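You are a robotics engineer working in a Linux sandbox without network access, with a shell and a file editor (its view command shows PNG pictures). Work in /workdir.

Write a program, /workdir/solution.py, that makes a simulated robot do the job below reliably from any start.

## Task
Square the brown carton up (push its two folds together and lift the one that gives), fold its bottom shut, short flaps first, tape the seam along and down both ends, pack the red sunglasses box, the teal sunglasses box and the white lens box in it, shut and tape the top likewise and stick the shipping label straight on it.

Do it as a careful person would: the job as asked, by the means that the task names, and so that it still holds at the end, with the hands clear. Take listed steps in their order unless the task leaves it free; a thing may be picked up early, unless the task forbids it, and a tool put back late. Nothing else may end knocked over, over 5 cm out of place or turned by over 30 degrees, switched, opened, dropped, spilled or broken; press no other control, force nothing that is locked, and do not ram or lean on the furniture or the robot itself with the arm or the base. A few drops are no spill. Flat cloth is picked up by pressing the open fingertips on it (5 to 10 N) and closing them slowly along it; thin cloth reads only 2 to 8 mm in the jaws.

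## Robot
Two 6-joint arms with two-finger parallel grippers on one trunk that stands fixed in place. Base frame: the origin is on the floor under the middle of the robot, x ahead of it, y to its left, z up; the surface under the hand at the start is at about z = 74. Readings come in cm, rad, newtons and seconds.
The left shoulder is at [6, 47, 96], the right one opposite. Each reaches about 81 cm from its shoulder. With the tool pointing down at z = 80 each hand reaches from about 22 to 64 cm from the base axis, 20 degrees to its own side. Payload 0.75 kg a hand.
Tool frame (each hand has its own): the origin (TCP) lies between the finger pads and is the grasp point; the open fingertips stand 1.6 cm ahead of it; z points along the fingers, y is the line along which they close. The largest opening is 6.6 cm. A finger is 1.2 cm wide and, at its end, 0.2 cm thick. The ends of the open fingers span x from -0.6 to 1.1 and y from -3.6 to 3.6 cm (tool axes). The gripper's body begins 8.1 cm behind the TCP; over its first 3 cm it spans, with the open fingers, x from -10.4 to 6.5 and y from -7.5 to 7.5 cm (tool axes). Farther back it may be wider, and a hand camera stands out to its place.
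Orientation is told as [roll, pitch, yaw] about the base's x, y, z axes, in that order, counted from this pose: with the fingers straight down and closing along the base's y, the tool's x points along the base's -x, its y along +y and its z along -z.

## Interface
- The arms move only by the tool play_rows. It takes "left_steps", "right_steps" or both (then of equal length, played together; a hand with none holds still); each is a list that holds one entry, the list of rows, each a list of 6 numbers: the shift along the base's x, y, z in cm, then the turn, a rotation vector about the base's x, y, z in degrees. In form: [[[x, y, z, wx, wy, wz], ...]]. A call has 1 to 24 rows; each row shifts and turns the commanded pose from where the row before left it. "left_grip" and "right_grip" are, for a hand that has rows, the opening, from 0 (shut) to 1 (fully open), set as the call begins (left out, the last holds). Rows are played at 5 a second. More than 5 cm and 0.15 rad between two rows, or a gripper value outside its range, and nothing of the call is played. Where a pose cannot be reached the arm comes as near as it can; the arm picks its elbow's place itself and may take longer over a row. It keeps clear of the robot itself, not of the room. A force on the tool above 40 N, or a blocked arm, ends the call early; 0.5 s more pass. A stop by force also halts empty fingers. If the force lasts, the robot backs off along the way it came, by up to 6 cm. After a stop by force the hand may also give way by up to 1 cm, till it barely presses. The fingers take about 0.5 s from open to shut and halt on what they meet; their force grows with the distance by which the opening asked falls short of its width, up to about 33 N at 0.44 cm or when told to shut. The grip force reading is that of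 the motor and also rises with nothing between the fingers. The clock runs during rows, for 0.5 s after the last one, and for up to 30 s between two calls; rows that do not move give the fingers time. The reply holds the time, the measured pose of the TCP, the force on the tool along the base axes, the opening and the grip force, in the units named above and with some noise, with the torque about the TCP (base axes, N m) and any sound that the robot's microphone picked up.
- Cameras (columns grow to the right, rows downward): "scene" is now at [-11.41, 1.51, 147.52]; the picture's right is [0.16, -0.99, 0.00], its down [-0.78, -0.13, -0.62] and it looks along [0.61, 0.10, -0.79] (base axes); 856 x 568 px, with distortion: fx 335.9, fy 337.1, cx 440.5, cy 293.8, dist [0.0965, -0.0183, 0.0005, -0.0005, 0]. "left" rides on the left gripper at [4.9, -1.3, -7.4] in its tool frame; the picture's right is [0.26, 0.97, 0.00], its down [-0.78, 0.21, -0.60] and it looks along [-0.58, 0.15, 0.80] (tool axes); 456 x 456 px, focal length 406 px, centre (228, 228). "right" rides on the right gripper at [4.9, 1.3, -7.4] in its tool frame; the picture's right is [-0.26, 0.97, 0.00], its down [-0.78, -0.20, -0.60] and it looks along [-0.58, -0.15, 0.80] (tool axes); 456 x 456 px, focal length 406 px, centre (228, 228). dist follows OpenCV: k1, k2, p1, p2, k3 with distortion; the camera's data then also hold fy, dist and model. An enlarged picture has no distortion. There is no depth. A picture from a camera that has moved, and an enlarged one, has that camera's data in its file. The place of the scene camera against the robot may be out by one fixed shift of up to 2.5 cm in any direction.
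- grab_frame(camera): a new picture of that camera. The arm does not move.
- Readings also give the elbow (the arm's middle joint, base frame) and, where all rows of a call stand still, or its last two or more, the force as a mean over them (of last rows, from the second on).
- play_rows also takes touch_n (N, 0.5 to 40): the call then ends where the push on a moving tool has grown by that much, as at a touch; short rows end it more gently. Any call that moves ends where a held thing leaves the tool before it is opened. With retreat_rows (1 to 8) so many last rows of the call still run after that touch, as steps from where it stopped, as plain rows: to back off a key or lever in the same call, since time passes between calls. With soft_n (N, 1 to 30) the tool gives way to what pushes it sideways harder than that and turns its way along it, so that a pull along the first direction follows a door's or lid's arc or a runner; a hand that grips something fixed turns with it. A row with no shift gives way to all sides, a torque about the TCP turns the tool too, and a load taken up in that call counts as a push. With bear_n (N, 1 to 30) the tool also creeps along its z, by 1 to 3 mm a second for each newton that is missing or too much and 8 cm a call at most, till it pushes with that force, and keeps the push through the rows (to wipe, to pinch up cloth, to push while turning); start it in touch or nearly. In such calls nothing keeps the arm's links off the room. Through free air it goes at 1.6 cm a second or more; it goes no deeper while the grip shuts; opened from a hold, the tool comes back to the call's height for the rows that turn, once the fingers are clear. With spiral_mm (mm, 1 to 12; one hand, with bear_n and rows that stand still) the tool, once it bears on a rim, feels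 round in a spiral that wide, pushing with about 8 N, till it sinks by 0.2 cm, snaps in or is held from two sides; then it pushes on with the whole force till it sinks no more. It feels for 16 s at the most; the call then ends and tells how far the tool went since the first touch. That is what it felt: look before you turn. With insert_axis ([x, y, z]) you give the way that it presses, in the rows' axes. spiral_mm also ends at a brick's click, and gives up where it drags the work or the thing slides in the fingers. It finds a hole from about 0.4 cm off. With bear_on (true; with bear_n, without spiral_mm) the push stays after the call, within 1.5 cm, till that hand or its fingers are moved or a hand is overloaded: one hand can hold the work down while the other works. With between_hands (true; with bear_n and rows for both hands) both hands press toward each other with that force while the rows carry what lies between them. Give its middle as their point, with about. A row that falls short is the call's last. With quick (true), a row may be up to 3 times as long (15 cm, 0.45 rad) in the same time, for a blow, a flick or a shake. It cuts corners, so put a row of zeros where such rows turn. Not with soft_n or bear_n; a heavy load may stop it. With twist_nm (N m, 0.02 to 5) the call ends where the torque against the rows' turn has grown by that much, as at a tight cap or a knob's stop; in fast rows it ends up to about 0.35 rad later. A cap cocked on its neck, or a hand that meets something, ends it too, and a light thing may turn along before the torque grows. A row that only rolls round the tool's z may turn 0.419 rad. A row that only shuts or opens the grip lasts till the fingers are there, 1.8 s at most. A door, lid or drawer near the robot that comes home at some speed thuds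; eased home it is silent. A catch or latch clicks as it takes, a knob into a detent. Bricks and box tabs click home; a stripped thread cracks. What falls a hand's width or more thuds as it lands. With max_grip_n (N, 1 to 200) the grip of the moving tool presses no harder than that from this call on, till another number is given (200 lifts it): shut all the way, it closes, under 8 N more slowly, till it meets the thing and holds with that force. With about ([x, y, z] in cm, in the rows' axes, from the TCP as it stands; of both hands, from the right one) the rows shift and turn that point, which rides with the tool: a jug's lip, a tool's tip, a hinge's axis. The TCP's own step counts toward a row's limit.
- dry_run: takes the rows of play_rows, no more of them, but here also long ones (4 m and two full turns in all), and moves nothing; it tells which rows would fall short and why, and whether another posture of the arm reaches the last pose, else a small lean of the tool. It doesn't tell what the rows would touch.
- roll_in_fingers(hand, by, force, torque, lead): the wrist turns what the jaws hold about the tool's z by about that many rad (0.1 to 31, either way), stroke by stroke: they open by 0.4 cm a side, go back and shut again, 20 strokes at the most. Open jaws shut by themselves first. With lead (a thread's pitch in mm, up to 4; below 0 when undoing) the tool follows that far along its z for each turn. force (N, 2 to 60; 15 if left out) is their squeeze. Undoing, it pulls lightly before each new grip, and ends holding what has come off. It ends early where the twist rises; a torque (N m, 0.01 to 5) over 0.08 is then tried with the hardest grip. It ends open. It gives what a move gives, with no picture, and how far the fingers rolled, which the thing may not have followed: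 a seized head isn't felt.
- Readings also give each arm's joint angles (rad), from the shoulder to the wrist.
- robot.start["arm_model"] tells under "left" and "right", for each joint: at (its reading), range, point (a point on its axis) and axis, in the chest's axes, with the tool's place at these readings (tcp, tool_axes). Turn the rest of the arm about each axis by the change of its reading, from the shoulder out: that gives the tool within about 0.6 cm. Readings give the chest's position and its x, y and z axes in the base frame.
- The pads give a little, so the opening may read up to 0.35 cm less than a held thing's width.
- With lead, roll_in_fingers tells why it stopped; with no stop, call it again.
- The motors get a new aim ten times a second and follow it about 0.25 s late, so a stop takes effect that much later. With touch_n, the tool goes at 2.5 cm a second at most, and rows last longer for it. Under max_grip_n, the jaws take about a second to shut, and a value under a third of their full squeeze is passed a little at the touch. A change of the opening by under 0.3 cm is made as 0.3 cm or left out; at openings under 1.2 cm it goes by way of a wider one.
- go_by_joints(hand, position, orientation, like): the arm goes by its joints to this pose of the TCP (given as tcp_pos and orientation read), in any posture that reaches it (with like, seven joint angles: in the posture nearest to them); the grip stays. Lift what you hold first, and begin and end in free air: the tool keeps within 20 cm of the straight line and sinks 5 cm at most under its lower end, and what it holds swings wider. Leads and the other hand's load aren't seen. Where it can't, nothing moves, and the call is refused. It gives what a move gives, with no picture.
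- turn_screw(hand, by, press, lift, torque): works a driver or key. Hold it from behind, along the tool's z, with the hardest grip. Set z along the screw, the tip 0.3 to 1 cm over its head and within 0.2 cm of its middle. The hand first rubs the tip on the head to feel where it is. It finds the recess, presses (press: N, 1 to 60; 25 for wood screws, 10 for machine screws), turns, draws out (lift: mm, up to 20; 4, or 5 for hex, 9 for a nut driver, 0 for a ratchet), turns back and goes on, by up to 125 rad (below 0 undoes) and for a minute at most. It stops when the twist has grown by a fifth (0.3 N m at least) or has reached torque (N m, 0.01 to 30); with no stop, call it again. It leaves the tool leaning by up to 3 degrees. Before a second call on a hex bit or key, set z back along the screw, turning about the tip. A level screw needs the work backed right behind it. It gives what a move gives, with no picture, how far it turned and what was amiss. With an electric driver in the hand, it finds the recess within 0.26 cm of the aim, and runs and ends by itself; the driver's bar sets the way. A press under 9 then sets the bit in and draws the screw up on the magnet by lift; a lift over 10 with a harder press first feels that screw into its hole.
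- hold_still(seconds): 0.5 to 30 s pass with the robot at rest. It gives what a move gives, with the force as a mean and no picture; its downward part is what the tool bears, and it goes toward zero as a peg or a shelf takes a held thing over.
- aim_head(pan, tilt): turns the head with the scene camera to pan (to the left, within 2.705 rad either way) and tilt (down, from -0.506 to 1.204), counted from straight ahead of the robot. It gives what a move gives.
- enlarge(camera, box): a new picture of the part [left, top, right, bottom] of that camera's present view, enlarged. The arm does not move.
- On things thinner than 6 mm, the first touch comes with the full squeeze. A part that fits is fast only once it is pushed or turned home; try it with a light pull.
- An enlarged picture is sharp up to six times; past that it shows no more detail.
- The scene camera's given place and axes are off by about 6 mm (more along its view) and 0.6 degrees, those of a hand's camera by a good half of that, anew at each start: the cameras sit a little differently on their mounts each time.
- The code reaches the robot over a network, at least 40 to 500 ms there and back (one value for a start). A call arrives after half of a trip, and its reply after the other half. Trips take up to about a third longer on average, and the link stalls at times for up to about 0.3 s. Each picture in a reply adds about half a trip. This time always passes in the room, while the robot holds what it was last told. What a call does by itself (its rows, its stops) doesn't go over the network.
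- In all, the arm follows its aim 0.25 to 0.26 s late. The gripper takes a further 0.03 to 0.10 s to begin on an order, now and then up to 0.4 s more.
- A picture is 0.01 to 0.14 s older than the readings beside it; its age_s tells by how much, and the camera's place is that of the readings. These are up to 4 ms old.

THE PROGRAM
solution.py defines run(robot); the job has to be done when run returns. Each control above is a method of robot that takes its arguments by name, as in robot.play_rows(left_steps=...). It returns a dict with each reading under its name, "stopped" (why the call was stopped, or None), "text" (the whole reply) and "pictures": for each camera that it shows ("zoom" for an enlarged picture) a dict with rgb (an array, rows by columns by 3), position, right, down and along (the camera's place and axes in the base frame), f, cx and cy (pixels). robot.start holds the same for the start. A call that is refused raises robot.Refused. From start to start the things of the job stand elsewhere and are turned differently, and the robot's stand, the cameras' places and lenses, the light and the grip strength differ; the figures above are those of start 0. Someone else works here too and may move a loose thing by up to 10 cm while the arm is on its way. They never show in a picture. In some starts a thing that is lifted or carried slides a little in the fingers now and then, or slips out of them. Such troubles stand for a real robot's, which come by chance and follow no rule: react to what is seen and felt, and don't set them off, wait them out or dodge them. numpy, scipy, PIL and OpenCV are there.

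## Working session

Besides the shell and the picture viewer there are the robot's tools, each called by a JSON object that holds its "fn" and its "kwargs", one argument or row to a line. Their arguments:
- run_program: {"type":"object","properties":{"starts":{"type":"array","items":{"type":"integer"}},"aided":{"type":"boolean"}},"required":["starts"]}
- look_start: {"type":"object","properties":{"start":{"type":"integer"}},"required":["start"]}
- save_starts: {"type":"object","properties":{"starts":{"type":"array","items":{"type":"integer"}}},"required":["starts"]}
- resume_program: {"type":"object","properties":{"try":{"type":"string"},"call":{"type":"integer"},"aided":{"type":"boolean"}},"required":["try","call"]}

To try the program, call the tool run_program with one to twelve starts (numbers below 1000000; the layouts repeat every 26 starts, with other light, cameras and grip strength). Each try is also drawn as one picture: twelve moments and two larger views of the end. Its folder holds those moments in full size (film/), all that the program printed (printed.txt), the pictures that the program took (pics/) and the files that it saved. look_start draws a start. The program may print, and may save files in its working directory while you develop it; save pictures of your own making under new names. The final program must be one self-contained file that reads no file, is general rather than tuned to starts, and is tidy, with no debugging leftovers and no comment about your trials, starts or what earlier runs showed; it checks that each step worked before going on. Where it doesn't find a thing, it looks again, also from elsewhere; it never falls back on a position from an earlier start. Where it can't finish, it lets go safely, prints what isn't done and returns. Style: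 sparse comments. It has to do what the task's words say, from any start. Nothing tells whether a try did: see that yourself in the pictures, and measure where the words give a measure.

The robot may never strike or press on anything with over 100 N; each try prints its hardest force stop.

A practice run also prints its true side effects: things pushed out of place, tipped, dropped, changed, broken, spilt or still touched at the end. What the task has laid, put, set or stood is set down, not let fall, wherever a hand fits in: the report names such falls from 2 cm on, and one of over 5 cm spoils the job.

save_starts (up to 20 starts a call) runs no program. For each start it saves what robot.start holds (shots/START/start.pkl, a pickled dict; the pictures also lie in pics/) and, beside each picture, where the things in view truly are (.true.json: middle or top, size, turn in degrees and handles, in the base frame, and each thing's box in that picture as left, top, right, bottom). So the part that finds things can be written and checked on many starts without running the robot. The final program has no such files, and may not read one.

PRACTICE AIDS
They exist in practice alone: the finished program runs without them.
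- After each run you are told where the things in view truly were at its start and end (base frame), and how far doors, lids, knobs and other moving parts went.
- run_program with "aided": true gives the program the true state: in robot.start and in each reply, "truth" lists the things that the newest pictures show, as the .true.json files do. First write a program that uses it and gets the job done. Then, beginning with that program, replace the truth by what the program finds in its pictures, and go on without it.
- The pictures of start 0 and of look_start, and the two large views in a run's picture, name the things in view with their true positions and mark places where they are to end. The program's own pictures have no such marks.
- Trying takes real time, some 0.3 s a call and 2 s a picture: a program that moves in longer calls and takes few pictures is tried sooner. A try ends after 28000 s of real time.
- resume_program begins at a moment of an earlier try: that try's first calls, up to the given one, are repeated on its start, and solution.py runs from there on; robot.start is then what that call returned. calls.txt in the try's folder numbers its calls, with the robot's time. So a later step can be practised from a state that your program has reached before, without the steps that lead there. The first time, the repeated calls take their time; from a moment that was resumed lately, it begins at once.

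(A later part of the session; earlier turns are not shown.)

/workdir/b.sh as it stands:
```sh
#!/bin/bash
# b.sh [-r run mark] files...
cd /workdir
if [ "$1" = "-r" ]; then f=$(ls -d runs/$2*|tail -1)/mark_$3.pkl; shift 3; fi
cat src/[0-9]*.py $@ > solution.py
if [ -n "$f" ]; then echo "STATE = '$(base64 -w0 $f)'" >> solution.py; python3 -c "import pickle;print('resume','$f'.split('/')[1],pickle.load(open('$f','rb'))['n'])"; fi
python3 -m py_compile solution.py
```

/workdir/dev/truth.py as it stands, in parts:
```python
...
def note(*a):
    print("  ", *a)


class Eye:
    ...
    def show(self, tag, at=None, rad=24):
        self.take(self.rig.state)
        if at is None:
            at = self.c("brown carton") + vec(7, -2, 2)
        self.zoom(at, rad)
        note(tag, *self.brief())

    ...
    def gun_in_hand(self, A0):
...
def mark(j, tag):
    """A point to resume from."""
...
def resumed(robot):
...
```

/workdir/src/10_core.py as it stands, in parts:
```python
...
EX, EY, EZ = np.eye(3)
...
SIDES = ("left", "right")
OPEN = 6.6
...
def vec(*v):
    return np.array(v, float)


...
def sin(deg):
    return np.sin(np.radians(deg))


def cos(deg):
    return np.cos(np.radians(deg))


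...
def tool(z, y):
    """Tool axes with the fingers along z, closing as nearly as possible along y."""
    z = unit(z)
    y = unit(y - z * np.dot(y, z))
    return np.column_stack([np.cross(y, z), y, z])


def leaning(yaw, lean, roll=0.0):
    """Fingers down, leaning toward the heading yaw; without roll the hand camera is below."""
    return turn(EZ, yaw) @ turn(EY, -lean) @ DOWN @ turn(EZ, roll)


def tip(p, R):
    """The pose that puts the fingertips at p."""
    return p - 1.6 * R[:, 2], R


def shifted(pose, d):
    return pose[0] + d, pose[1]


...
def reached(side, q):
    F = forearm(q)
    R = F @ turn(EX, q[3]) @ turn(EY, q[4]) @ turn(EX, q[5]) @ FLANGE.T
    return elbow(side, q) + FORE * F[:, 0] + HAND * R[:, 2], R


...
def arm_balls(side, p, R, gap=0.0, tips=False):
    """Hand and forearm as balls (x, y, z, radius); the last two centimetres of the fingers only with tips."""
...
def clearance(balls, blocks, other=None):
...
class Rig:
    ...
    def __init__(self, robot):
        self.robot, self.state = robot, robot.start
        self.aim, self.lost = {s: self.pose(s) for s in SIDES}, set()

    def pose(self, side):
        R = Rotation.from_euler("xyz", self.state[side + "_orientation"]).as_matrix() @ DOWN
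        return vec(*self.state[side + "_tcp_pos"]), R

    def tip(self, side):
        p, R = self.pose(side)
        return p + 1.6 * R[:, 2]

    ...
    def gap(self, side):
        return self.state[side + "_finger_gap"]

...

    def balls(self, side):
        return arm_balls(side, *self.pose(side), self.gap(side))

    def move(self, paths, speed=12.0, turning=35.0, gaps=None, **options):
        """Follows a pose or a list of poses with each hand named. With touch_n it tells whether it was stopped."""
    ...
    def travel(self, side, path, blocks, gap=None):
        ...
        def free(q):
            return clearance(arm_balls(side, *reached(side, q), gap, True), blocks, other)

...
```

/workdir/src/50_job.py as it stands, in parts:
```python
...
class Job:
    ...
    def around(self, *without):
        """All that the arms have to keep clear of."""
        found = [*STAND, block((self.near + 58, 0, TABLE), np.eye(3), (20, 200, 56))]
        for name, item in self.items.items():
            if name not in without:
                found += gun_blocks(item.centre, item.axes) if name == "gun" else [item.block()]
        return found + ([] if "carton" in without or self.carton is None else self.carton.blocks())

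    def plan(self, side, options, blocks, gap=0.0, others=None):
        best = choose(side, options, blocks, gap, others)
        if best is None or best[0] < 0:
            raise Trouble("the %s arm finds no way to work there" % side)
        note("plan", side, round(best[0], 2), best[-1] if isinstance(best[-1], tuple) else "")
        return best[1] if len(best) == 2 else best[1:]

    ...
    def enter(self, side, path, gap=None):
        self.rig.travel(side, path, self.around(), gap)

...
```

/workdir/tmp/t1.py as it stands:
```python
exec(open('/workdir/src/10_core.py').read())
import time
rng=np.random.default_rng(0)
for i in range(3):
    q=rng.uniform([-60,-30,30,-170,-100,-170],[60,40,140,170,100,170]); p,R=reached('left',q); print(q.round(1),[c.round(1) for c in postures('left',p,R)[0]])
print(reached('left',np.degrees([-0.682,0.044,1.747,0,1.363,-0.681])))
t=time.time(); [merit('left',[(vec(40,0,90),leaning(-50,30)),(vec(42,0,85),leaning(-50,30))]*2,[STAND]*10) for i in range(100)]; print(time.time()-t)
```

```bash
cd /workdir && cat src/20_things.py src/50_job.py
```

```text
# ---------------------------------------------------------------- the things

BOXES = {"red": (16, 5.4, 4.2), "teal": (16, 5.4, 4.2), "white": (7, 5, 4)}
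FLAPS = [("short", -1), ("short", 1), ("long", -1), ("long", 1)]
FLAT = (41.4, 27.2, 1.3)
ON_FLAPS, ON_BOTTOM = TABLE + 13.6, TABLE + 5.46


class Item:
    """A thing that lies on the table."""

    def __init__(self, p, yaw, size):
        self.centre, self.yaw, self.size = level(p, TABLE + size[2] / 2), yaw, vec(*size)
        self.axes = turn(EZ, yaw)

    def at(self, *local):
        return self.centre + self.axes @ local

    def block(self, room=0.0):
        return block(self.centre, self.axes, self.size + vec(2 * room, 2 * room, 0))

    def outline(self, room=0.0):
        x, y = self.size[:2] / 2 + room
        edge = [(t * x, k * y, 0) for t in np.linspace(-1, 1, 9) for k in (-1, 0, 1)]
        return self.centre + np.array(edge) @ self.axes.T


class Carton:
    """The tube of four walls: a runs along the long ones, b along the short ones and up to the flaps in work."""
    LONG, WIDE, WALL, FLAP, BOARD = 12.0, 8.5, 5.1, 8.5, 0.36

    def __init__(self, middle, a, up=EZ, corner=90.0, flaps=None):
        self.middle, self.a, self.up, self.corner = middle, a, up, corner
        self.b, self.yaw = turn(up, corner) @ a, azimuth(a)
        self.flaps = flaps or dict.fromkeys(FLAPS, 0.0)

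    @classmethod
    def lying(cls, foot, yaw, corner):
        """On a long wall, whose middle is at foot, with the bottom flaps toward the robot."""
        a = heading(yaw)
        return cls(level(foot, TABLE + cls.BOARD) + cls.WIDE * (cos(corner) * a + sin(corner) * EZ), a, heading(yaw - 90), corner)

    @property
    def foot(self):
        return level(self.middle - self.WIDE * self.b, TABLE)

    @property
    def axes(self):
        return np.column_stack([self.a, np.cross(self.up, self.a), self.up])

    @property
    def top(self):
        return self.middle + (self.WALL + self.BOARD) * self.up

    def hinge(self, kind, k):
        """The middle of a flap's crease, the way into the carton from there and half the crease."""
        if kind == "short":
            centre = self.middle + k * self.LONG * self.a + (self.WALL - self.BOARD) * self.up
            return centre, k * np.cross(self.up, self.b), self.WIDE * self.b
        return self.middle + k * self.WIDE * self.b + self.WALL * self.up, -k * np.cross(self.up, self.a), self.LONG * self.a

    def on_flap(self, kind, k, angle, out, along=0.0):
        """A point on the outer face of a flap that is folded in by this angle."""
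        H, u, half = self.hinge(kind, k)
        s, c = sin(angle), cos(angle)
        return H + along * unit(half) + out * (s * u + c * self.up) + self.BOARD * (s * self.up - c * u)

    def flap(self, kind, k, angle):
        H, u, half = self.hinge(kind, k)
        d = sin(angle) * u + cos(angle) * self.up
        axes = np.column_stack([unit(half), d, np.cross(unit(half), d)])
        return block(H + d * self.FLAP / 2, axes, (2 * norm(half), self.FLAP, 0.7))

    def walls(self):
        found = []
        for flap in FLAPS:
            H, u, half = self.hinge(*flap)
            height = 2 * self.WALL + self.FLAP
            found.append(block(H - self.up * height / 2, np.column_stack([unit(half), self.up, u]), (2 * norm(half), height, 0.7)))
        return found

    def blocks(self, *without):
        return self.walls() + [self.flap(*flap, angle) for flap, angle in self.flaps.items() if flap not in without]


GUN = (30.7, 12.5, 5.8)
GUN_PARTS = [((-9.2, -1.7, 0), (12.4, 2.4, 3.4)), ((3.8, 1.0, 0), (10.6, 10.6, 5.8)), ((10, -3.6, 0), (10.8, 5.4, 5.8))]


def gun_blocks(centre, axes):
    return [block(centre + axes @ at, axes, size) for at, size in GUN_PARTS]


# ---------------------------------------------------------------- the job

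SEAM = 140.0
REST = {"left": (vec(27, 52, 108), DOWN), "right": (vec(27, -52, 108), DOWN)}


def slope(R, way):
    """How far the shut fingers' face toward way overhangs (above 0) or slopes back, for each cm of height."""
    edges = np.array([(x, y, -1) for x in (0.16, -0.4) for y in (-0.45, 0.45)]) @ R.T
    return (edges @ way / np.maximum(edges[:, 2], 0.05)).max()


def arc(pose_at, start, end, step=12.0):
    return [pose_at(t) for t in np.linspace(start, end, int(abs(end - start) / step) + 2)[1:]]


class Job:
    def __init__(self, robot):
        self.rig = Rig(robot)
        self.eye = Eye(self.rig)
        self.items, self.carton = {}, None

    # ------------------------------------------------------------ moving about

    def around(self, *without):
        """All that the arms have to keep clear of."""
        found = [*STAND, block((self.near + 58, 0, TABLE), np.eye(3), (20, 200, 56))]
        for name, item in self.items.items():
            if name not in without:
                found += gun_blocks(item.centre, item.axes) if name == "gun" else [item.block()]
        return found + ([] if "carton" in without or self.carton is None else self.carton.blocks())

    def plan(self, side, options, blocks, gap=0.0, others=None):
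        best = choose(side, options, blocks, gap, others)
        if best is None or best[0] < 0:
            raise Trouble("the %s arm finds no way to work there" % side)
        note("plan", side, round(best[0], 2), best[-1] if isinstance(best[-1], tuple) else "")
        return best[1] if len(best) == 2 else best[1:]

    @property
    def place(self):
        return vec(np.clip(self.near + 17, 41, 46), -12, 0)

    def enter(self, side, path, gap=None):
        self.rig.travel(side, path, self.around(), gap)

    def rest(self, *sides):
        for side in sides or SIDES:
            self.enter(side, [REST[side]])

    # ------------------------------------------------------------ the boxes

    def grasps(self, item, height=2.6):
        """Ways to take a box by its long sides: (cost, pose in the box's own axes)."""
        return [(abs(lean) / 50, (vec(0, 0, height - item.size[2] / 2), leaning(flip, lean)))
                for flip in (0, 180) for lean in range(-50, 51, 10)]

    def take(self, name, side, grasp, then):
        """Takes a box and tells where its middle and axes are in the hand."""
        rig = self.rig

        def at(item, lift=0.0):
            return item.at(*grasp[0]) + lift * EZ, item.axes @ grasp[1]

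        self.enter(side, [at(self.items[name], 7), at(self.items[name])] + then, OPEN)
        for _ in range(4):
            item = self.items[name] = self.eye.box(name, self.items[name], side)
            rig.move({side: at(item, 4)}, speed=6)
            rig.settle(side, at(item, 4)[0])
            lag = rig.aim[side][0] - at(item, 4)[0]
            rig.move({side: shifted(at(item), lag)}, speed=3)
            off = rig.pose(side)[0] - at(item)[0]
            note("take", name, item.axes.T @ off, rig.force(side))
            if off[2] < 1.1:
                rig.grip(side, 0, max_grip_n=10)
                rig.grip(side, 0)
                note("gap", rig.gap(side))
                if abs(rig.gap(side) - item.size[1]) < 0.6:
                    return
                rig.grip(side, OPEN)
            rig.move({side: at(item, 7)}, speed=6)
        raise Trouble("the %s box can't be taken" % name)

    def park(self, name, zones):
        """Moves a box out of the zones."""
        item, blocks, rig = self.items[name], self.around(name), self.rig
        others = [b for n, i in self.items.items() if n != name for b in (gun_blocks(i.centre, i.axes) if n == "gun" else [i.block()])]
        spots = []
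        for x, y, yaw in product(np.arange(self.near + 3, 60, 1.5), np.arange(-2, self.edge - 2, 1.5), range(0, 180, 15)):
            spot = Item((x, y), item.yaw + wrap(yaw - item.yaw, 180), item.size)
            rim = spot.outline()
            room = min(rim[:, 0].min() - max(self.near, 21.5) + 1, self.edge - rim[:, 1].max() + 1, *(distance(rim, b).min() for b in others))
            if room > 1.6 and min(distance(rim, b).min() for b in zones) > 0:
                spots.append((norm(spot.centre - item.centre) / 30 + abs(spot.yaw - item.yaw) / 150 - min(room, 4) / 2, spot))
        best = None
        for _, spot in sorted(spots, key=lambda s: s[0])[:120:3]:
            options = [(cost, [(i.at(*g[0]) + lift * EZ, i.axes @ g[1]) for i, lift in ((item, 7), (item, 0), (item, 8), (spot, 8), (spot, 0))], g, spot)
                       for cost, g in self.grasps(item)]
            found = choose("left", options, blocks, OPEN)
            best = found if best is None or found[0] > best[0] else best
            if best[0] > 0.7:
                break
        if best is None or best[0] < -0.2:
            raise Trouble("no room for the %s box" % name)
        _, path, grasp, spot = best
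        note("park", name, round(best[0], 2), spot.centre, spot.yaw)
        self.take(name, "left", grasp, path[2:])
        rig.move({"left": [shifted(rig.aim["left"], 6 * EZ), shifted(path[3], -2 * EZ), shifted(path[4], 1.2 * EZ)]}, speed=14)
        rig.touch("left", -2.2 * EZ)
        rig.grip("left", OPEN)
        rig.nudge("left", 7 * EZ)
        self.items[name] = spot

    # ------------------------------------------------------------ the flat carton

    def flat_spot(self):
        """The nearest place for the flat carton from which it can be opened and taken up."""
        K = self.carton
        fixed = [b for b in self.around("carton", *BOXES)]
        spots = []
        for dx, dy, twist in product(range(0, 17, 2), range(0, 15, 2), range(-10, 31, 5)):
            goal = Item(K.middle + (dx, dy, 0), K.yaw + twist, FLAT)
            rims = [Item(K.middle + t * vec(dx, dy, 0), K.yaw + t * twist, FLAT).outline() for t in (0.5, 1)]
            room = min(distance(np.vstack(rims), b).min() for b in fixed)
            fold, flap = goal.at(-20.5, -2.5, 0), goal.at(4, -11.4, 0)
            cost = max(0, 37 - flap[0]) + max(0, norm(level(fold - SHOULDER["left"], 0)) - 68) + max(0, abs(goal.yaw + 82) - 14) / 4
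            moved = np.hypot(dx, dy) + abs(twist) / 2
            if abs(twist) <= 2.5 * np.hypot(dx, dy):
                spots.append((cost + (moved / 8 + 1.5 + 3 * max(0, 2 - room) if moved else 0), goal))
        return min(spots, key=lambda s: s[0])[1]

    def make_room(self, goal):
        K = self.carton
        zones = [goal.block(2), block(goal.at(-27, -2.5, 0), goal.axes, (14, 15, 20)),
                 block(level(self.place, TABLE), turn(EZ, SEAM), (31, 27, 20))]
        if norm(level(goal.centre - K.middle, 0)) > 1:
            zones.append(Item((K.middle + goal.centre) / 2, (K.yaw + goal.yaw) / 2, FLAT).block(2))
        for name in sorted(BOXES, key=lambda n: -self.items[n].centre[1]):
            if min(distance(self.items[name].outline(), b).min() for b in zones) < -0.5:
                self.park(name, zones)

    def shift_flat(self, goal):
        """Drags the flat carton along the table under the open fingertips."""
        K, rig = self.carton, self.rig
        p, way, Q = level(K.middle, TABLE + 1.2), level(goal.centre - K.middle, 0), turn(EZ, goal.yaw - K.yaw)
        options = []
        for roll, lean in product(range(0, 360, 30), (0, 15, 30, -15, -30)):
            R = leaning(K.yaw + roll, lean)
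            options.append((abs(lean) / 30, [tip(p + 7 * EZ, R), tip(p, R), tip(p + way, Q @ R), tip(p + way + 7 * EZ, Q @ R)]))
        path = self.plan("right", options, self.around("carton"), 6.0)
        self.enter("right", path, 6.0)
        rig.move({"right": shifted(path[1], 1.5 * EZ)}, speed=8)
        rig.touch("right", -4 * EZ)
        rig.move({"right": shifted(path[2], rig.aim["right"][0] - path[1][0])}, speed=5, bear_n=6)
        rig.nudge("right", 7 * EZ)

    def open_up(self, height):
        """Pushes the folds together and lifts the right one. The height of that push has to be right within millimetres."""
        K, rig = self.carton, self.rig
        a, foot = K.a, K.foot + 2.5 * K.up
        stop, start, crease = foot - 13.2 * a, foot + 30.6 * a, foot + 12 * a + 0.4 * EZ
        upright = Carton.lying(K.foot - a, K.yaw, 84).blocks()
        options = []
        for yaw, lean, roll in product(range(-60, 61, 20), (18, 25, 32, 39, 46), range(0, 360, 45)):
            R = leaning(K.yaw + yaw, lean, roll)
            cost = 6 * max(0, -0.12 - slope(R, a)) + abs(yaw) / 200
            for more in (0, 10, 20):
                late = tip(stop, turn(K.up, -more) @ R)
                if cost < 2 and clearance(arm_balls("left", *late), upright) > -0.3:
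                    options.append((cost + more / 60, [tip(stop + 8 * EZ, R), tip(stop, R), late]))
                    break
        left = self.plan("left", options, self.around("carton"))

        def lifting(t):
            R = leaning(K.yaw + 180, np.interp(t, [15, 50, 80], [23, 45, 52]))
            return tip(crease + np.interp(t, [10, 45], [14.3, 15.3]) * (cos(t) * a + sin(t) * EZ), R)

        R = lifting(0)[1]
        self.enter("right", [tip(start + 9 * EZ, R), tip(start, R), lifting(50), lifting(85)], 0)
        self.enter("left", left, 0)
        rig.move({"left": shifted(left[1], 2 * EZ), "right": tip(start + 2.5 * EZ, R)}, speed=8)
        ground = [rig.touch(side, -5 * EZ) for side in SIDES]
        if any(p is None for p in ground):
            raise Trouble("no table beside the carton")
        floor, lift = ground[1][2], height + 0.45

        def lag():
            return (rig.pose("right")[0] - rig.aim["right"][0]) @ a

        for _ in range(6):
            ready = tip(level(start, floor + lift), R)
            rig.move({"right": [tip(level(start, floor - 0.8), R), ready]}, speed=2)
            rig.nudge("right", -5.5 * a, speed=3)
            pushed, above = rig.aim["right"], rig.tip("right")[2] - floor
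            note("push", round(above, 2), round(lag(), 2))
            if abs(above - height) < 0.2 and lag() > 1.0:
                rig.move({"right": [shifted(pushed, 4 * EZ), lifting(25), lifting(35)]}, speed=3)
                note("lift", round(lag(), 2), self.eye.angles())
                if lag() < 2.2:
                    break
                rig.move({"right": [lifting(25), shifted(pushed, 4 * EZ), pushed]}, speed=3)
                height += 0.12
            lift += np.clip(height - above, -0.6, 0.6)
            rig.move({"right": ready}, speed=3)
        else:
            rig.move({side: shifted(rig.aim[side], 8 * EZ) for side in SIDES})
            return
        late = shifted(left[2], rig.aim["left"][0] - left[1][0])
        rig.move({"right": lifting(48)}, speed=5)
        rig.move({"right": lifting(60), "left": late}, speed=5)
        rig.move({"right": arc(lifting, 60, 84)}, speed=5)
        rig.wait(3)
        note("open", self.eye.angles())
        rig.move({"right": arc(lifting, 84, 24)}, speed=8)
        rig.move({"right": [shifted(lifting(14), 5 * a + EZ), shifted(lifting(14), 6 * a + 10 * EZ)]}, speed=8)

    def stand_up(self):
        """Takes the lying tube by its upper bottom flap, bends its corners past square and stands it on end."""
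        K, rig = self.carton, self.rig
        a, n, along, out = K.a, K.up, -1.5, 5.6
        foot = K.foot + min(0.0, (rig.tip("left") - K.foot) @ a + 12.5) * a
        grip = K.on_flap("long", 1, 0, out, along) - 0.2 * EZ

        def held(t, dip, flat):
            crease = Carton.lying(foot, K.yaw, t).on_flap("long", 1, 0, 0, along) - 0.2 * EZ
            return crease + out * (cos(dip) * n + sin(dip) * EZ), turn(a, -dip) @ flat

        options = []
        fixed = self.around("carton")
        goals = [Carton(vec(x, y, ON_FLAPS), heading(yaw)) for x in (max(38, self.near + 12), 42) for y in (-13, -17, -21) for yaw in (-80, -95)]
        goals = [g for g in goals if min(distance(Item(g.middle, g.yaw, (27, 18, 4)).outline(), b).min() for b in fixed) > 1.5]
        for goal, dip, aside, k, low in product(goals, range(20, 70, 8), range(0, 46, 15), (1, -1), (8, 20)):
            flat = tool(turn(EZ, aside) @ -n, k * EZ)
            R, stood = turn(a, -dip) @ flat, (goal.on_flap("long", 1, 0, out, along), goal.axes @ K.axes.T @ flat)
            path = [(grip + 5 * n + 7 * EZ, R), (grip + 5 * n + 0.5 * EZ, R), (grip, R), held(50, low + 8, flat), held(88, low, flat),
                    held(131, low, flat), shifted(held(100, low, flat), 6 * EZ), shifted(stood, 9 * EZ - 4 * goal.b), stood]
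            options.append((dip / 50 + low / 40 + abs(aside) / 120 - goal.middle[1] / 40, path, goal, flat, (dip, low, aside, k, goal.middle, goal.yaw)))
        path, goal, flat, (dip, low, *_) = self.plan("right", options, self.around(), 7.5)
        self.enter("right", path, 5.5)
        rig.move({"right": path[1:3]}, speed=7)
        self.eye.show("before pinch")
        rig.move({"right": held(K.corner, dip, flat)}, speed=4, gaps={"right": 0}, max_grip_n=200)
        note("pinch", rig.gap("right"), self.eye.angles())
        rig.move({"right": [held(36, (dip + low + 8) / 2, flat), path[3]] + [shifted(held(t, low, flat), h * EZ) for t, h in ((65, 0.5), (78, 1), (86, 1.5))]}, speed=6)
        self.eye.show("raised")
        rig.touch("right", -3.5 * EZ, 5)
        sink = rig.aim["right"][0] - held(86, low, flat)[0] - 0.3 * EZ
        self.eye.show("pressed")
        rig.move({"left": [shifted(rig.aim["left"], 1.5 * EZ - a), shifted(rig.aim["left"], 10 * EZ - 8 * a)]})
        self.rest("left")
        rig.move({"right": [shifted(held(t, low, flat), sink) for t in (95, 105, 115)] + [held(t, low, flat) for t in (123, 130)]}, speed=5)
        rig.wait(10)
        self.eye.show("sheared")
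        rig.move({"right": [held(115, low, flat), path[6], path[7]]}, speed=10, turning=25)
        self.eye.show("hanging")
        rig.move({"right": shifted(path[8], 2.5 * EZ)}, speed=6)
        rig.touch("right", -4 * EZ)
        self.eye.show("standing")
        rig.grip("right", 3.0)
        rig.nudge("right", 7 * EZ)
        self.carton = goal

    # ------------------------------------------------------------ the flaps

    def ends(self, kind, K=None):
        """Which of two opposite flaps falls to which hand."""
        K = K or self.carton
        k = max((-1, 1), key=lambda k: K.hinge(kind, k)[0][1] - 0.3 * K.hinge(kind, k)[0][0])
        return {"left": (kind, k), "right": (kind, -k)}

    def pair(self, options, blocks, gap):
        """Paths for both hands that keep clear of each other; options gives those of one hand."""
        plans = []
        for first, second in (SIDES, SIDES[::-1]):
            one = choose(first, options(first), blocks, gap)
            two = choose(second, options(second), blocks, gap, [arm_balls(first, *pose, gap) for pose in one[1]])
            plans.append((min(one[0], two[0]), {first: one[1:], second: two[1:]}))
            if plans[-1][0] > 0.8:
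                break
        room, plan = max(plans, key=lambda p: p[0])
        note("pair", round(room, 2), [plan[s][-1] for s in SIDES])
        if room < -0.3:
            raise Trouble("the arms find no way to work together there")
        return plan

    def square(self, goal, over=False, error=0.0):
        """Takes the open tube by its short flaps, bends its corners past square if told to, and sets it down square."""
        K, rig, flaps = self.carton, self.rig, self.ends("short")
        yaw = K.yaw + wrap(goal.yaw - K.yaw, 180)

        def stage(t, corner, lift):
            middle = level(K.middle + t * (goal.middle - K.middle), K.middle[2] + lift)
            return Carton(middle, heading(K.yaw + t * (yaw - K.yaw)), EZ, corner)

        high = 5 if norm(level(goal.middle - K.middle, 0)) + abs(yaw - K.yaw) / 5 > 3 or over else 1.5
        stages = [stage(0, K.corner, 0), stage(0, K.corner, high)]
        if over:
            stages += [stage(0, c, high) for c in np.linspace(K.corner, 134, 6)[1:]] + [stage(0.2, 110, high)]
        stages += [stage(t, 90 - error, high) for t in (0.5, 1)] + [stage(1, 90 - error, 0)]

        def options(side):
            for lean, aside, q in product((0, 8, 16), range(-40, 41, 10), (1, -1)):
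                path = []
                for C in stages:
                    _, u, half = C.hinge(*flaps[side])
                    R = tool(sin(lean) * u - cos(lean) * EZ + np.tan(np.radians(aside)) * unit(half), q * (cos(lean) * u + sin(lean) * EZ))
                    path.append((C.on_flap(*flaps[side], -lean, 6.9) + 0.18 * u, R))
                yield lean / 16 + abs(aside) / 60, [backed(path[0], 5.5)] + path + [backed(path[-1], 5.5)], (lean, aside, q)

        plan = self.pair(options, self.around("carton"), 4.0)
        paths = {s: plan[s][0] for s in SIDES}
        for s in SIDES:
            self.enter(s, paths[s], 5.0)
        rig.move({s: paths[s][1] for s in SIDES}, speed=5)
        for s in SIDES:
            rig.settle(s, paths[s][1][0])
        rig.move({s: rig.aim[s] for s in SIDES}, gaps=dict.fromkeys(SIDES, 0), max_grip_n=200)
        self.eye.show("pinched")
        if over:
            rig.move({s: paths[s][2:8] for s in SIDES}, speed=8, turning=25)
            rig.wait(10)
            self.eye.show("over")
        rig.move({s: paths[s][8 if over else 2:-2] for s in SIDES}, speed=8, turning=25)
        self.eye.show("carried")
        rig.move({s: paths[s][-2] for s in SIDES}, speed=4)
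        self.eye.show("down")
        rig.move({s: rig.aim[s] for s in SIDES}, gaps=dict.fromkeys(SIDES, 4.5))
        rig.move({s: paths[s][-1] for s in SIDES})
        self.carton = stages[-1]

    def fold(self, kind, end, along=(0, 0), out=6.3, gap=5.0):
        """Folds two opposite flaps against each other with the outer fingers' pads, so that the carton stays put."""
        K, rig, flaps = self.carton, self.rig, self.ends(kind)
        blocks = self.around("carton") + [K.flap(*f, t if kind == "short" else 90) for f, t in K.flaps.items() if f[0] != kind]

        def options(side):
            flap = flaps[side]
            _, u, half = K.hinge(*flap)
            for lean, aside, q in product((10, 20, 30), range(-50, 51, 10), (1, -1)):
                R = tool(-EZ + np.tan(np.radians(lean)) * u + np.tan(np.radians(aside)) * unit(half), q * u)

                def pose(t, gap=gap, back=0.0, R=R, q=q):
                    return tip(K.on_flap(*flap, t, out, along[side == "right"]) - back * u + gap / 2 * q * R[:, 1], R)

                ready = pose(K.flaps[flap], OPEN, 2.2)
                yield abs(aside) / 100 + abs(lean - 20) / 30, [shifted(ready, 5.5 * EZ), ready, pose(45), pose(end)], pose, (lean, aside, q)

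        plan = self.pair(options, blocks, gap)
        pose, start = {s: plan[s][1] for s in SIDES}, {s: K.flaps[flaps[s]] for s in SIDES}
        for s in SIDES:
            self.enter(s, plan[s][0], OPEN)
        rig.move({s: plan[s][0][1] for s in SIDES}, speed=6)
        rig.move({s: shifted(pose[s](start[s], back=0.3), 0.4 * EZ) for s in SIDES}, speed=3, gaps=dict.fromkeys(SIDES, gap))
        last = 0
        for part in (0.35, 0.7, 1):
            rig.move({s: [pose[s](start[s] + (end - start[s]) * t) for t in np.linspace(last, part, 4)[1:]] for s in SIDES}, speed=3.5)
            self.eye.show("fold %.1f" % part)
            last = part
        return pose

    def tuck(self):
        """Bends both short flaps far into the carton, so that they stay nearly shut."""
        K, rig, flaps = self.carton, self.rig, self.ends("short")
        blocks = self.around("carton") + [K.flap(*f, t) for f, t in K.flaps.items() if f[0] == "long"]

        def options(side):
            flap = flaps[side]
            _, u, half = K.hinge(*flap)
            for lean, aside, roll in product((10, 17, 24), range(-20, 21, 10), range(0, 360, 15)):
                R = tool(-EZ + np.tan(np.radians(lean)) * u + np.tan(np.radians(aside)) * unit(half), half) @ turn(EZ, roll)
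                for along in (-2, 0, 2):
                    path = [tip(K.on_flap(*flap, t, 5.6, along), R) for t in (K.flaps[flap], 75, 95, 115, 134)]
                    yield abs(aside) / 60 + abs(lean - 17) / 30 + abs(along) / 5, [shifted(path[0], 4 * EZ - u)] + path, (lean, aside, roll, along)

        plan = self.pair(options, blocks, 0.0)
        paths = {s: plan[s][0] for s in SIDES}
        for s in SIDES:
            self.enter(s, paths[s], 0)
        rig.move({s: paths[s][1:] for s in SIDES}, speed=4)
        self.eye.show("tucked")
        for s in SIDES:
            rig.settle(s, paths[s][-1][0])
        rig.wait(12)
        self.eye.show("held")
        rig.move({s: paths[s][-2::-1] + [backed(paths[s][0], 4)] for s in SIDES}, speed=7)

    def pinches(self, side, m):
        """Ways to bend a long flap by a pinch near the end that falls to this hand."""
        K = self.carton
        k, u, start = self.ends("short")[side][1], K.hinge("long", m)[1], K.flaps["long", m]
        blocks = [K.flap("long", -m, K.flaps["long", -m]), block(K.middle, K.axes, (24, 17, 9))]
        for aside, along, q in product(range(20, 71, 10), (7, 9), (1, -1)):
            path = []
            for t in np.maximum((0, 14, 28, 40, 56, 72), start):
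                normal = cos(t) * u - sin(t) * EZ
                z = -cos(aside) * (sin(t) * u + cos(t) * EZ) - sin(aside) * k * K.a
                path.append((K.on_flap("long", m, t, 6.6, k * (along + sin(aside))) + 0.18 * normal, tool(z, q * normal)))
            room = min(clearance(arm_balls(side, *pose, 1.0), blocks) for pose in path)
            if room > 0:
                yield abs(aside - 45) / 50 - min(room, 1.5), [backed(path[0], 7)] + path + [backed(path[4], 6)], (aside, along, q, round(room, 1))

    def wedges(self, m):
        """Ways to put the open fingers between the short flaps, clear of the long flap that is to be bent."""
        K = self.carton
        for (lean, across), aside in product(((15, 1.8), (22, 2.5), (30, 3.6)), (-10, 0, 10)):
            R = tool(sin(lean) * m * K.b - cos(lean) * EZ + sin(aside) * K.a, K.a)
            down = tip(K.top + across * m * K.b - 3.3 * EZ, R if R[:, 0] @ K.b * m < 0 else R @ turn(EZ, 180))
            yield abs(aside) / 15 + abs(lean - 24) / 20, [shifted(down, 14 * EZ - 2 * m * K.b), shifted(down, 8 * EZ - 0.3 * m * K.b), down]

    def bend_long(self, which, wedged):
        """Bends one of the long flaps in. The first would jam on the short flaps if the other hand did not wedge them down."""
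        rig, fixed, plans = self.rig, self.around("carton"), []
        for (side, other), m in product((SIDES, SIDES[::-1]), which):
            room, wedge, away = 2.0, None, [arm_balls(other, *REST[other])]
            if wedged:
                room, wedge = choose(other, self.wedges(m), fixed, OPEN)
                away = [np.vstack([arm_balls(other, *pose, OPEN) for pose in wedge])] * 5 + away
            pinch = choose(side, self.pinches(side, m), fixed, 3.0, away)
            if pinch:
                note(side, m, round(room, 2), round(pinch[0], 2), pinch[2])
                plans.append((min(room, pinch[0]) + min(pinch[2][3], 1), side, other, m, wedge, pinch[1]))
        _, side, other, m, wedge, pinch = max(plans, key=lambda p: p[0])
        self.enter(other, wedge or [REST[other]], OPEN)
        self.enter(side, pinch, 5.0)
        rig.move({side: pinch[1]}, speed=5)
        rig.settle(side, pinch[1][0])
        rig.grip(side, 0, max_grip_n=200)
        self.eye.show("pinched")
        if wedged:
            rig.move({other: wedge[1:]}, speed=5)
            rig.settle(other, wedge[2][0])
        rig.move({side: [shifted(pose, -0.4 * EZ) for pose in pinch[2:5]]}, speed=4, turning=15)
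        self.eye.show("started")
        if wedged:
            rig.move({other: wedge[1::-1]}, speed=8)
            self.rest(other)
        rig.move({side: [shifted(pose, -0.4 * EZ) for pose in pinch[5:7]]}, speed=4, turning=15)
        rig.wait(10)
        self.eye.show("held")
        rig.move({side: pinch[5:3:-1]}, speed=5, turning=20)
        rig.grip(side, 2.5)
        rig.move({side: backed(pinch[4], 7)})
        return m

    def press_long(self):
        """Presses both long flaps shut for a while, after which one hand can hold them."""
        K, rig, flaps = self.carton, self.rig, self.ends("long")

        def options(side):
            flap = flaps[side]
            _, u, half = K.hinge(*flap)
            for lean, aside, roll in product((20, 30, 40), range(-40, 41, 20), range(0, 360, 30)):
                R = tool(-EZ + np.tan(np.radians(lean)) * u + np.tan(np.radians(aside)) * unit(half), half) @ turn(EZ, roll)
                path = [tip(K.on_flap(*flap, t, 6.2), R) for t in (K.flaps[flap] - 10, 55, 72, 90)]
                yield abs(aside) / 80 + abs(lean - 30) / 30, [shifted(path[0], 6 * EZ - u)] + path, (lean, aside, roll)

        plan = self.pair(options, self.around("carton"), 0.0)
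        paths = {s: plan[s][0] for s in SIDES}
        for s in SIDES:
            self.enter(s, paths[s], 0)
        rig.move({s: paths[s][1:-1] + [shifted(paths[s][-1], -1.5 * EZ)] for s in SIDES}, speed=4)
        self.eye.show("pressed")
        rig.wait(12)
        rig.move({s: paths[s][-2::-1] for s in SIDES}, speed=7)
```

```bash
cd /workdir && cat src/60_tape.py dev/truth.py dev/t4.py dev/t1.py dev/t3.py; cat shots/1/pics/000_scene.true.json | head -c 3000
```

```text
ROLLER, ROLLER_RADIUS = vec(14.2, -5.1, 0), 1.15
GUN_GRIP = vec(-4.2, -1.7, -0.8), leaning(0, 37, 180)


def gun_axes(way, rise):
    """The gun as it is pulled along way with its handle raised by this angle."""
    return np.column_stack([-cos(rise) * way - sin(rise) * EZ, cos(rise) * EZ - sin(rise) * way, np.cross(EZ, way)])


np.set_printoptions(suppress=True, precision=2, linewidth=200)


def note(*a):
    print("  ", *a)


class Eye:
    def __init__(self, rig):
        self.rig, self.T, self.cam = rig, {}, None
        self.take(rig.state)

    def take(self, r):
        self.T.update({t["name"].replace("brown carton ", ""): t for t in r.get("truth", [])})
        return r

    def scene(self):
        self.cam = self.take(self.rig.robot.grab_frame(camera="scene"))["pictures"]["scene"]

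    def zoom(self, P, rad):
        if self.cam is None:
            self.scene()
        c = self.cam
        d = np.array(P) - c["position"]
        z = d @ c["along"]
        x, y = d @ c["right"] / z, d @ c["down"] / z
        q = x * x + y * y
        k = 1 + c["dist"][0] * q + c["dist"][1] * q * q
        u, v, r = c["cx"] + c["f"] * x * k, c["cy"] + c["f"] * y * k, rad * c["f"] / z
        return self.take(self.rig.robot.enlarge(camera="scene", box=[int(max(0, u - 1.5 * r)), int(max(0, v - r)), int(min(856, u + 1.5 * r)), int(min(568, v + r))]))["pictures"]["zoom"]

    def angles(self):
        self.take(self.rig.state)
        return self.brief()

    def brief(self):
        t = self.T.get("brown carton", {})
        return {k.replace("bottom flap", "B").replace("top flap", "T").replace(" ", ""): round(v["now"]) for k, v in sorted(self.T.items())
                if "now" in v and abs(v["now"]) >= 2 and k not in ("back wall", "right wall")}, t.get("centre"), t.get("yaw"), t.get("tilt")

    def show(self, tag, at=None, rad=24):
        self.take(self.rig.state)
        if at is None:
            at = self.c("brown carton") + vec(7, -2, 2)
        self.zoom(at, rad)
        note(tag, *self.brief())

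    def c(self, k):
        return vec(*self.T[k]["centre"]) if k in self.T else vec(42, -15, 80)

    def survey(self):
        self.scene()
        names = {"red sunglasses box": "red", "teal sunglasses box": "teal", "white lens box": "white", "red tape gun": "gun", "label feeder": "feeder"}
        return {v: Item(self.c(k), self.T[k]["yaw"], self.T[k]["size"]) for k, v in names.items() if k in self.T}

    def box(self, name, prior, side):
        self.take(self.rig.state)
        t = self.T[[k for k in self.T if k.startswith(name) and k.endswith("box")][0]]
        return Item(t["centre"], prior.yaw + wrap(t["yaw"] - prior.yaw, 180), prior.size)

    def gun(self):
        self.scene()
        t = self.T["red tape gun"]
        return Item(t["centre"], t["yaw"], GUN)

    def gun_in_hand(self, A0):
        self.take(self.rig.state)
        t = self.T["red tape gun"]
        c, h = vec(*t["centre"]), vec(*t["handles"][0])

        def res(w):
            A = spin(w) @ A0
            return np.r_[(A @ vec(-9.4, -1.75, 0) + c - h) / .05, wrap(azimuth(A[:, 0]) - t["yaw"]) * np.hypot(*A[:2, 0]) / .4, (np.degrees(np.arccos(A[2, 2])) - t["tilt"]) / .4, w / 20]
        w = least_squares(res, np.zeros(3)).x
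        return c, spin(w) @ A0, A0.T @ w

    def lying(self, prior=None):
        self.scene()
        t = self.T["left wall"]
        yaw = azimuth(t["axis"]) + 90
        b = cos(t["now"]) * heading(yaw) + sin(t["now"]) * EZ
        return Carton.lying(self.c("back wall") - 17 * b, wrap(yaw), t["now"])

    def standing(self, prior, tag="look"):
        self.T = {}
        self.scene()
        self.show(tag, prior.middle + 3 * EZ)
        corner = ([t["now"] if n != "back wall" else 180 - t["now"] for n, t in self.T.items() if n.endswith(" wall")] + [90])[0]
        front = self.T["brown carton"]
        end = "bottom" if prior.middle[2] > 84 else "top"
        a = heading(front["yaw"])
        b = heading(front["yaw"] + (corner if end == "bottom" else -corner))
        middle = self.c("brown carton") + 8.6 * b
        names = dict(zip(FLAPS, ("left", "right", "front", "back")))
        if a @ prior.a < 0:
            a, names["short", -1], names["short", 1] = -a, "right", "left"
        if np.cross(a, b)[2] < 0:
            b, names["long", -1], names["long", 1] = -b, "back", "front"
        return Carton(level(middle, prior.middle[2]), a, EZ, wrap(azimuth(b) - azimuth(a)),
                      {f: self.T.get("%s %s flap" % (n, end), {"now": prior.flaps[f]})["now"] for f, n in names.items()})


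EDGES = {0: (24, 51), 1: (22.5, 38), 2: (23, 34), 3: (19, 36.5), 4: (18, 28), 5: (29, 45), 6: (18, 43), 7: (24.5, 44), 8: (21, 28), 9: (18, 39), 10: (25, 34.5), 11: (25, 36), 12: (21, 29)}
MIDS = {0: (44, -10), 1: (37, -21), 2: (50, -28), 3: (35, -28), 4: (40, -32), 5: (50, -14), 6: (33, -16), 7: (42, -17), 8: (36, -26), 9: (33, -22), 10: (45, -24), 11: (51, -25), 12: (45, -35)}


def setup(robot, k=None):
    j = Job(robot if type(robot).__name__ == 'Fake' else Logged(robot))
    j.items = j.eye.survey()
    if k is None:
        j.near, j.edge = 22, 30
        j.rest()
        j.items = j.eye.survey()
        j.carton = j.eye.lying()
        k = min(MIDS, key=lambda k: norm(j.carton.middle[:2] - MIDS[k]))
    j.near, j.edge = EDGES[k]
    print("layout", k, list(j.items))
    return j


class Logged:
    """Writes every call to log.txt."""
    def __init__(self, robot):
        self.r, self.start, self.Refused, self.n, self.f, self.rig = robot, robot.start, robot.Refused, 0, open("log.txt", "w"), None

    def __getattr__(self, name):
        def call(**kw):
            s = getattr(self.r, name)(**kw)
            self.n += 1
            line = "%d %s %s" % (self.n, name[:5], {k: (round(v, 2) if isinstance(v, float) else v) for k, v in kw.items() if "steps" not in k and k not in ("position", "orientation", "like", "box")} or "")
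            for side in SIDES:
                if side + "_steps" in kw or kw.get("hand") == side or name == "hold_still":
                    R = Rotation.from_euler("xyz", s[side + "_orientation"]).as_matrix() @ DOWN
                    d = np.sum(kw.get(side + "_steps", [[[0] * 6]])[0], 0)
                    line += " %s d%s tip%s F%s g%.1f" % (side[0].upper(), np.round(d[:3], 1), np.round(vec(*s[side + "_tcp_pos"]) + 1.6 * R[:, 2], 1), np.round(s[side + "_wrist_force"]), s[side + "_finger_gap"])
            self.f.write(line + (" STOP " + str(s["stopped"]) if s.get("stopped") else "") + " " + str(s.get("sound", "") or "") + "\n")
            self.f.flush()
            return s
        return call


def mark(j, tag):
    """A point to resume from."""
    import pickle
    def flat(o):
        return ("obj", type(o).__name__, o.__dict__) if isinstance(o, (Item, Carton)) else {k: flat(v) for k, v in o.items()} if isinstance(o, dict) else o
    n = j.rig.robot.n + globals().get("BASE", 0)
    keep = {"job": flat({k: v for k, v in j.__dict__.items() if k not in ("rig", "eye")}), "aim": j.rig.aim, "lost": j.rig.lost, "n": n,
            "eye": flat({k: v for k, v in j.eye.__dict__.items() if k in ("T", "shift", "mounts", "view")})}
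    pickle.dump(keep, open("mark_%s.pkl" % tag, "wb"))
    print("MARK", tag, n)
    j.rig.robot.f.write("MARK %s\n" % tag)


def resumed(robot):
    import pickle, base64
    global BASE
    def back(o):
        if isinstance(o, tuple) and len(o) == 3 and isinstance(o[0], str) and o[0] == "obj":
            x = object.__new__(globals()[o[1]]); x.__dict__.update(o[2]); return x
        return {k: back(v) for k, v in o.items()} if isinstance(o, dict) else o
    keep = pickle.loads(base64.b64decode(STATE))
    j = Job(Logged(robot))
    j.__dict__.update(back(keep["job"])); j.eye.__dict__.update(back(keep["eye"]))
    j.rig.aim, j.rig.lost, BASE = keep["aim"], keep["lost"], keep["n"]
    return j


def gun_pose(roller, way, rise):
    A = gun_axes(way, rise)
    return roller + A @ (GUN_GRIP[0] - ROLLER), A @ GUN_GRIP[1]


def gun_note(j, tag, show=True):
    g = j.rig; K = j.carton
    if show: j.eye.show(tag, K.top + 4 * EZ, 22)
    p, R = g.pose("right"); A = R @ GUN_GRIP[1].T
    c, B, w = j.eye.gun_in_hand(A)
    F = np.column_stack([-K.a, -K.b, EZ])
    note("   gun", tag, "err", w.round(0), "roller", (c + B @ ROLLER - K.top) @ F, "read", (p + A @ (ROLLER - GUN_GRIP[0]) - K.top) @ F, "gap", g.gap("right"))


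def run(robot):
    j = resumed(robot); g = j.rig
    j.press_long(); j.rest()
    j.carton = j.eye.standing(j.carton); G = j.items["gun"] = j.eye.gun(); mark(j, "longs")
    K = j.carton; X = -K.a
    at = (G.at(*GUN_GRIP[0]), G.axes @ GUN_GRIP[1])
    j.enter("right", [shifted(at, 9 * EZ), at], 4.6)
    g.move({"right": at}, speed=5); g.settle("right", at[0]); print(g.pose("right")[0] - at[0], g.force("right"))
    j.eye.show("at gun", G.centre, 16)
    g.grip("right", 0, max_grip_n=200)
    g.nudge("right", 16 * EZ, speed=8)
    j.eye.show("lifted", G.centre + 16 * EZ, 16); gun_note(j, "lifted", False)
    mark(j, "gun")
    L = 12.36 + ROLLER_RADIUS
    path = [gun_pose(K.top + x * X + z * EZ, X, e) for x, z, e in ((-L - 4, 2, 105), (-L - 3, -6, 105), (-L, -6, 105), (-L, 1, 95), (0, 1, 65), (L, 1, 35), (L, -6, 25), (L, -6, 60))]
    print(roomiest("right", path), g.joints("right"), margin("right", [g.aim["right"]] + path, g.joints("right")))


def run(robot):
    j = setup(robot)
    goal = j.flat_spot(); print(j.carton.middle, j.carton.yaw, "->", goal.centre, goal.yaw)
    j.make_room(goal); j.rest("left"); mark(j, "room")
    if norm(level(goal.centre - j.carton.middle, 0)) > 1:
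        j.shift_flat(goal); j.carton = j.eye.lying(); print("shifted", j.carton.middle, j.carton.yaw)
    mark(j, "flat")
    j.open_up(0.42); j.carton = j.eye.lying(); j.eye.show("lying")
    j.rest("left"); mark(j, "lying")
    j.stand_up()
    j.rest(); j.carton = j.eye.standing(j.carton); mark(j, "standing")


def run(robot):
    j = resumed(robot); g = j.rig
    j.bend_long([-1], False)
    j.carton = j.eye.standing(j.carton); mark(j, "bent")
    j.press_long(); j.rest()
    j.carton = j.eye.standing(j.carton); mark(j, "longs")
{"time_s": 0.0, "things": [{"name": "brown carton", "centre": [34.7, -12.3, 74.2], "size": [24.0, 10.1, 0.4], "yaw": -76.0, "tilt": 0, "foot_top_z": [74.0, 74.3], "box": [399, 303, 503, 348]}, {"name": "red sunglasses box", "centre": [41.1, 8.3, 76.1], "size": [16.0, 5.4, 4.2], "yaw": 13.0, "tilt": 0, "foot_top_z": [74.0, 78.2], "box": [331, 245, 383, 328]}, {"name": "brown carton inside", "top": [30.4, -13.4, 82.8], "size": [22.8, 15.8], "yaw": -76.0}, {"name": "teal sunglasses box", "centre": [43.6, 19.9, 76.1], "size": [16.0, 5.4, 4.2], "yaw": 9.0, "tilt": 0, "foot_top_z": [74.0, 78.2], "box": [273, 241, 320, 324]}, {"name": "white lens box", "centre": [59.5, 5.6, 76.0], "size": [7.0, 5.0, 4.0], "yaw": -164.0, "tilt": 0, "foot_top_z": [74.0, 78.0], "box": [348, 194, 383, 235]}, {"name": "shipping label", "centre": [58.3, 22.5, 81.5], "size": [7.6, 11.4, 0.0], "yaw": -93.0, "tilt": 0, "foot_top_z": [81.4, 81.6], "box": [253, 186, 299, 231]}, {"name": "brown carton left wall", "centre": [33.9, -8.9, 74.9], "moves": "turns", "axis": [-0.97, -0.25, 0.0], "pivot": [36.0, -17.1, 75.0], "now": 2.0, "shut_open": [90.0, 0.0], "box": [399, 275, 500, 345]}, {"name": "brown carton left bottom flap", "centre": [25.2, -11.1, 74.9], "handles": [[22.5, -14.6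, 75.0]], "moves": "turns", "axis": [0.25, -0.97, 0.03], "pivot": [29.3, -10.1, 74.9], "now": 0.0, "shut_open": [90.0, 0.0], "box": [419, 311, 521, 370]}, {"name": "brown carton front bottom flap", "centre": [25.6, -14.6, 74.2], "handles": [[21.3, -11.7, 74.2]], "moves": "turns", "axis": [-0.25, 0.97, 0.0], "pivot": [29.8, -13.6, 74.2], "now": 0.0, "shut_open": [90.0, 0.0], "box": [420, 314, 555, 370]}, {"name": "brown carton left top flap", "centre": [42.6, -6.7, 74.9], "handles": [[45.9, -5.8, 74.9]], "moves": "turns", "axis": [-0.25, 0.97, -0.03], "pivot": [38.4, -7.7, 74.9], "now": 0.0, "shut_open": [90.0, 0.0], "box": [387, 245, 477, 303]}, {"name": "brown carton back wall", "centre": [39.0, -28.7, 75.2], "moves": "turns", "axis": [-0.97, -0.25, 0.0], "pivot": [42.0, -40.4, 75.0], "now": 178.0, "shut_open": [90.0, 0.0], "box": [477, 236, 610, 313]}, {"name": "brown carton back bottom flap", "centre": [29.9, -31.1, 75.2], "handles": [[27.5, -35.7, 75.2]], "moves": "turns", "axis": [0.25, -0.97, 0.0], "pivot": [34.1, -30.0, 75.2], "now": 0.0, "shut_open": [90.0, 0.0], "box": [503, 273, 635, 351]}, {"name": "brown carton front top flap", "centre": [43.8, -10.0, 74.2], "handles": [[47.2, -9.1, 74.2]], "moves": "turns", "axis": [0.25, -0.97, 0.0], "pivot": [39.6, -11.0, 74.2], "now": 0.0, "shut_open": [90.0, 0.0], "box": [386, 245, 478, 302]}, {"name": "brown carton back top flap", "centre": [48.1, -26.4, 75.2], "handles": [[51.4, -25.5, 75.2]], "moves": "turns", "axis": [-0.25, 0.97, 0.0], "pivot": [43.9, -27.5, 75.2], "now": 0.0, "shut_open": [90.0, 0.0], "box": [461, 209, 580, 272]}, {"name": "label feeder", "centre": [60.9, 22.4, 77.7], "size": [12.0, 11.8, 7.5], "yaw": -93.0, "tilt": 0, "foot_top_z": 
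```

```bash
cd /workdir && python3 - <<'E'
import re
s=open('src/10_core.py').read()
s=s.replace('''        self.aim, self.lost = {s: self.pose(s) for s in SIDES}, set()
''','''        self.aim, self.lost = {s: self.pose(s) for s in SIDES}, set()
        self.load = dict.fromkeys(SIDES, np.zeros((0, 4)))
''')
s=s.replace('''    def balls(self, side):
        return arm_balls(side, *self.pose(side), self.gap(side))
''','''    def balls(self, side, pose=None, gap=None, tips=False):
        """An arm and what it holds, as it stands or at a pose."""
        p, R = pose or self.pose(side)
        load = np.c_[p + self.load[side][:, :3] @ R.T, self.load[side][:, 3]]
        return np.vstack([arm_balls(side, p, R, self.gap(side) if gap is None else gap, tips), load])
''')
s=s.replace("clearance(arm_balls(side, *reached(side, q), gap, True), blocks, other)","clearance(self.balls(side, reached(side, q), gap, True), blocks, other)")
open('src/10_core.py','w').write(s)
E
cat > src/60_tape.py <<'E'


ROLLER, ROLLER_RADIUS = vec(14.2, -5.1, 0), 1.15
GUN_GRIP = vec(-4.2, -1.7, -0.8), leaning(0, 37, 180)
GUN_BALLS = np.array([(x, -1.7, 0, 1.8) for x in (-14, -10)] + [(3.8 + 2.6 * cos(t), 1 + 2.6 * sin(t), 0, 3.2) for t in range(0, 360, 60)]
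                     + [(x, y, z, 1.6) for x, y in ((7, -4.5), (10.5, -3.5), (13.8, -4.6)) for z in (-1.5, 1.5)])


def gun_axes(way, rise):
    """The gun as it is pulled along way with its handle raised by this angle."""
    return np.column_stack([-cos(rise) * way - sin(rise) * EZ, cos(rise) * EZ - sin(rise) * way, np.cross(EZ, way)])
E
cat > dev/gun.py <<'E'


HELD = leaning(0, 49, 180)


def gun_pose(roller, way, rise):
    A = gun_axes(way, rise)
    return roller + A @ (GUN_GRIP[0] - ROLLER), A @ HELD


def gun_note(j, tag, show=True):
    g = j.rig; K = j.carton
    if show: j.eye.show(tag, K.top + 2 * EZ, 20)
    p, R = g.pose("right"); A = R @ HELD.T
    c, B, w = j.eye.gun_in_hand(A)
    F = np.column_stack([-K.a, -K.b, EZ])
    note("   gun", tag, "err", w.round(0), "roller", ((c + B @ ROLLER - K.top) @ F).round(1), "read", ((p + A @ (ROLLER - GUN_GRIP[0]) - K.top) @ F).round(1), "gap", g.gap("right"), [k for k in j.eye.T if "tape" in k and "gun" not in k])
    return c + B @ ROLLER - (p + A @ (ROLLER - GUN_GRIP[0]))


def loaded(j):
    j.rig.load["right"] = np.c_[(GUN_BALLS[:, :3] - GUN_GRIP[0]) @ HELD, GUN_BALLS[:, 3]]
    j.items.pop("gun", None)
E
cat > dev/t5.py <<'E'


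def run(robot):
    j = resumed(robot); g = j.rig; loaded(j)
    K = j.carton; X = -K.a; Y = -K.b
    L = 12.36 + ROLLER_RADIUS
    def at(x, z, e): return gun_pose(K.top + x * X + z * EZ, X, e)
    path = [at(*s) for s in ((-L - 5, 2, 105), (-L - 3, -6, 105), (-L, -6, 105), (-L, 1, 95), (0, 1, 65), (L, 1, 35), (L, -6, 25), (L, -6, 60))]
    others = np.vstack([g.balls("right", at(*s)) for s in ((-L, 1, 95), (-6, 1, 85), (-2, 1, 85))])
    options = []
    for lean, q, x in product((20, 30, 40, 50), (1, -1), (7, 8.5, 10)):
        R = tool(-cos(lean) * EZ - sin(lean) * X, q * Y)
        options.append((lean / 60 + (x - 7) / 6, [tip(K.top + x * X + z * EZ, R) for z in (9, 3, 0)], (lean, q, x)))
    hold, _ = j.plan("left", options, j.around("carton"), OPEN, [others])
    j.enter("left", hold, OPEN)
    g.move({"left": hold[1]}, speed=5)
    g.move({"left": shifted(hold[2], 0.5 * EZ)}, speed=3, gaps={"left": 4.0})
    g.move({"left": shifted(hold[2], -1.2 * EZ)}, speed=3, gaps={"left": 3.0})
    j.eye.show("held")
    j.enter("right", path)
    g.move({"right": path[1]}, speed=6)
    gun_note(j, "ready"); mark(j, "ready")
E
./b.sh -r 050 gun dev/truth.py dev/gun.py dev/t5.py
```

```text
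resume 050_start1 202
```

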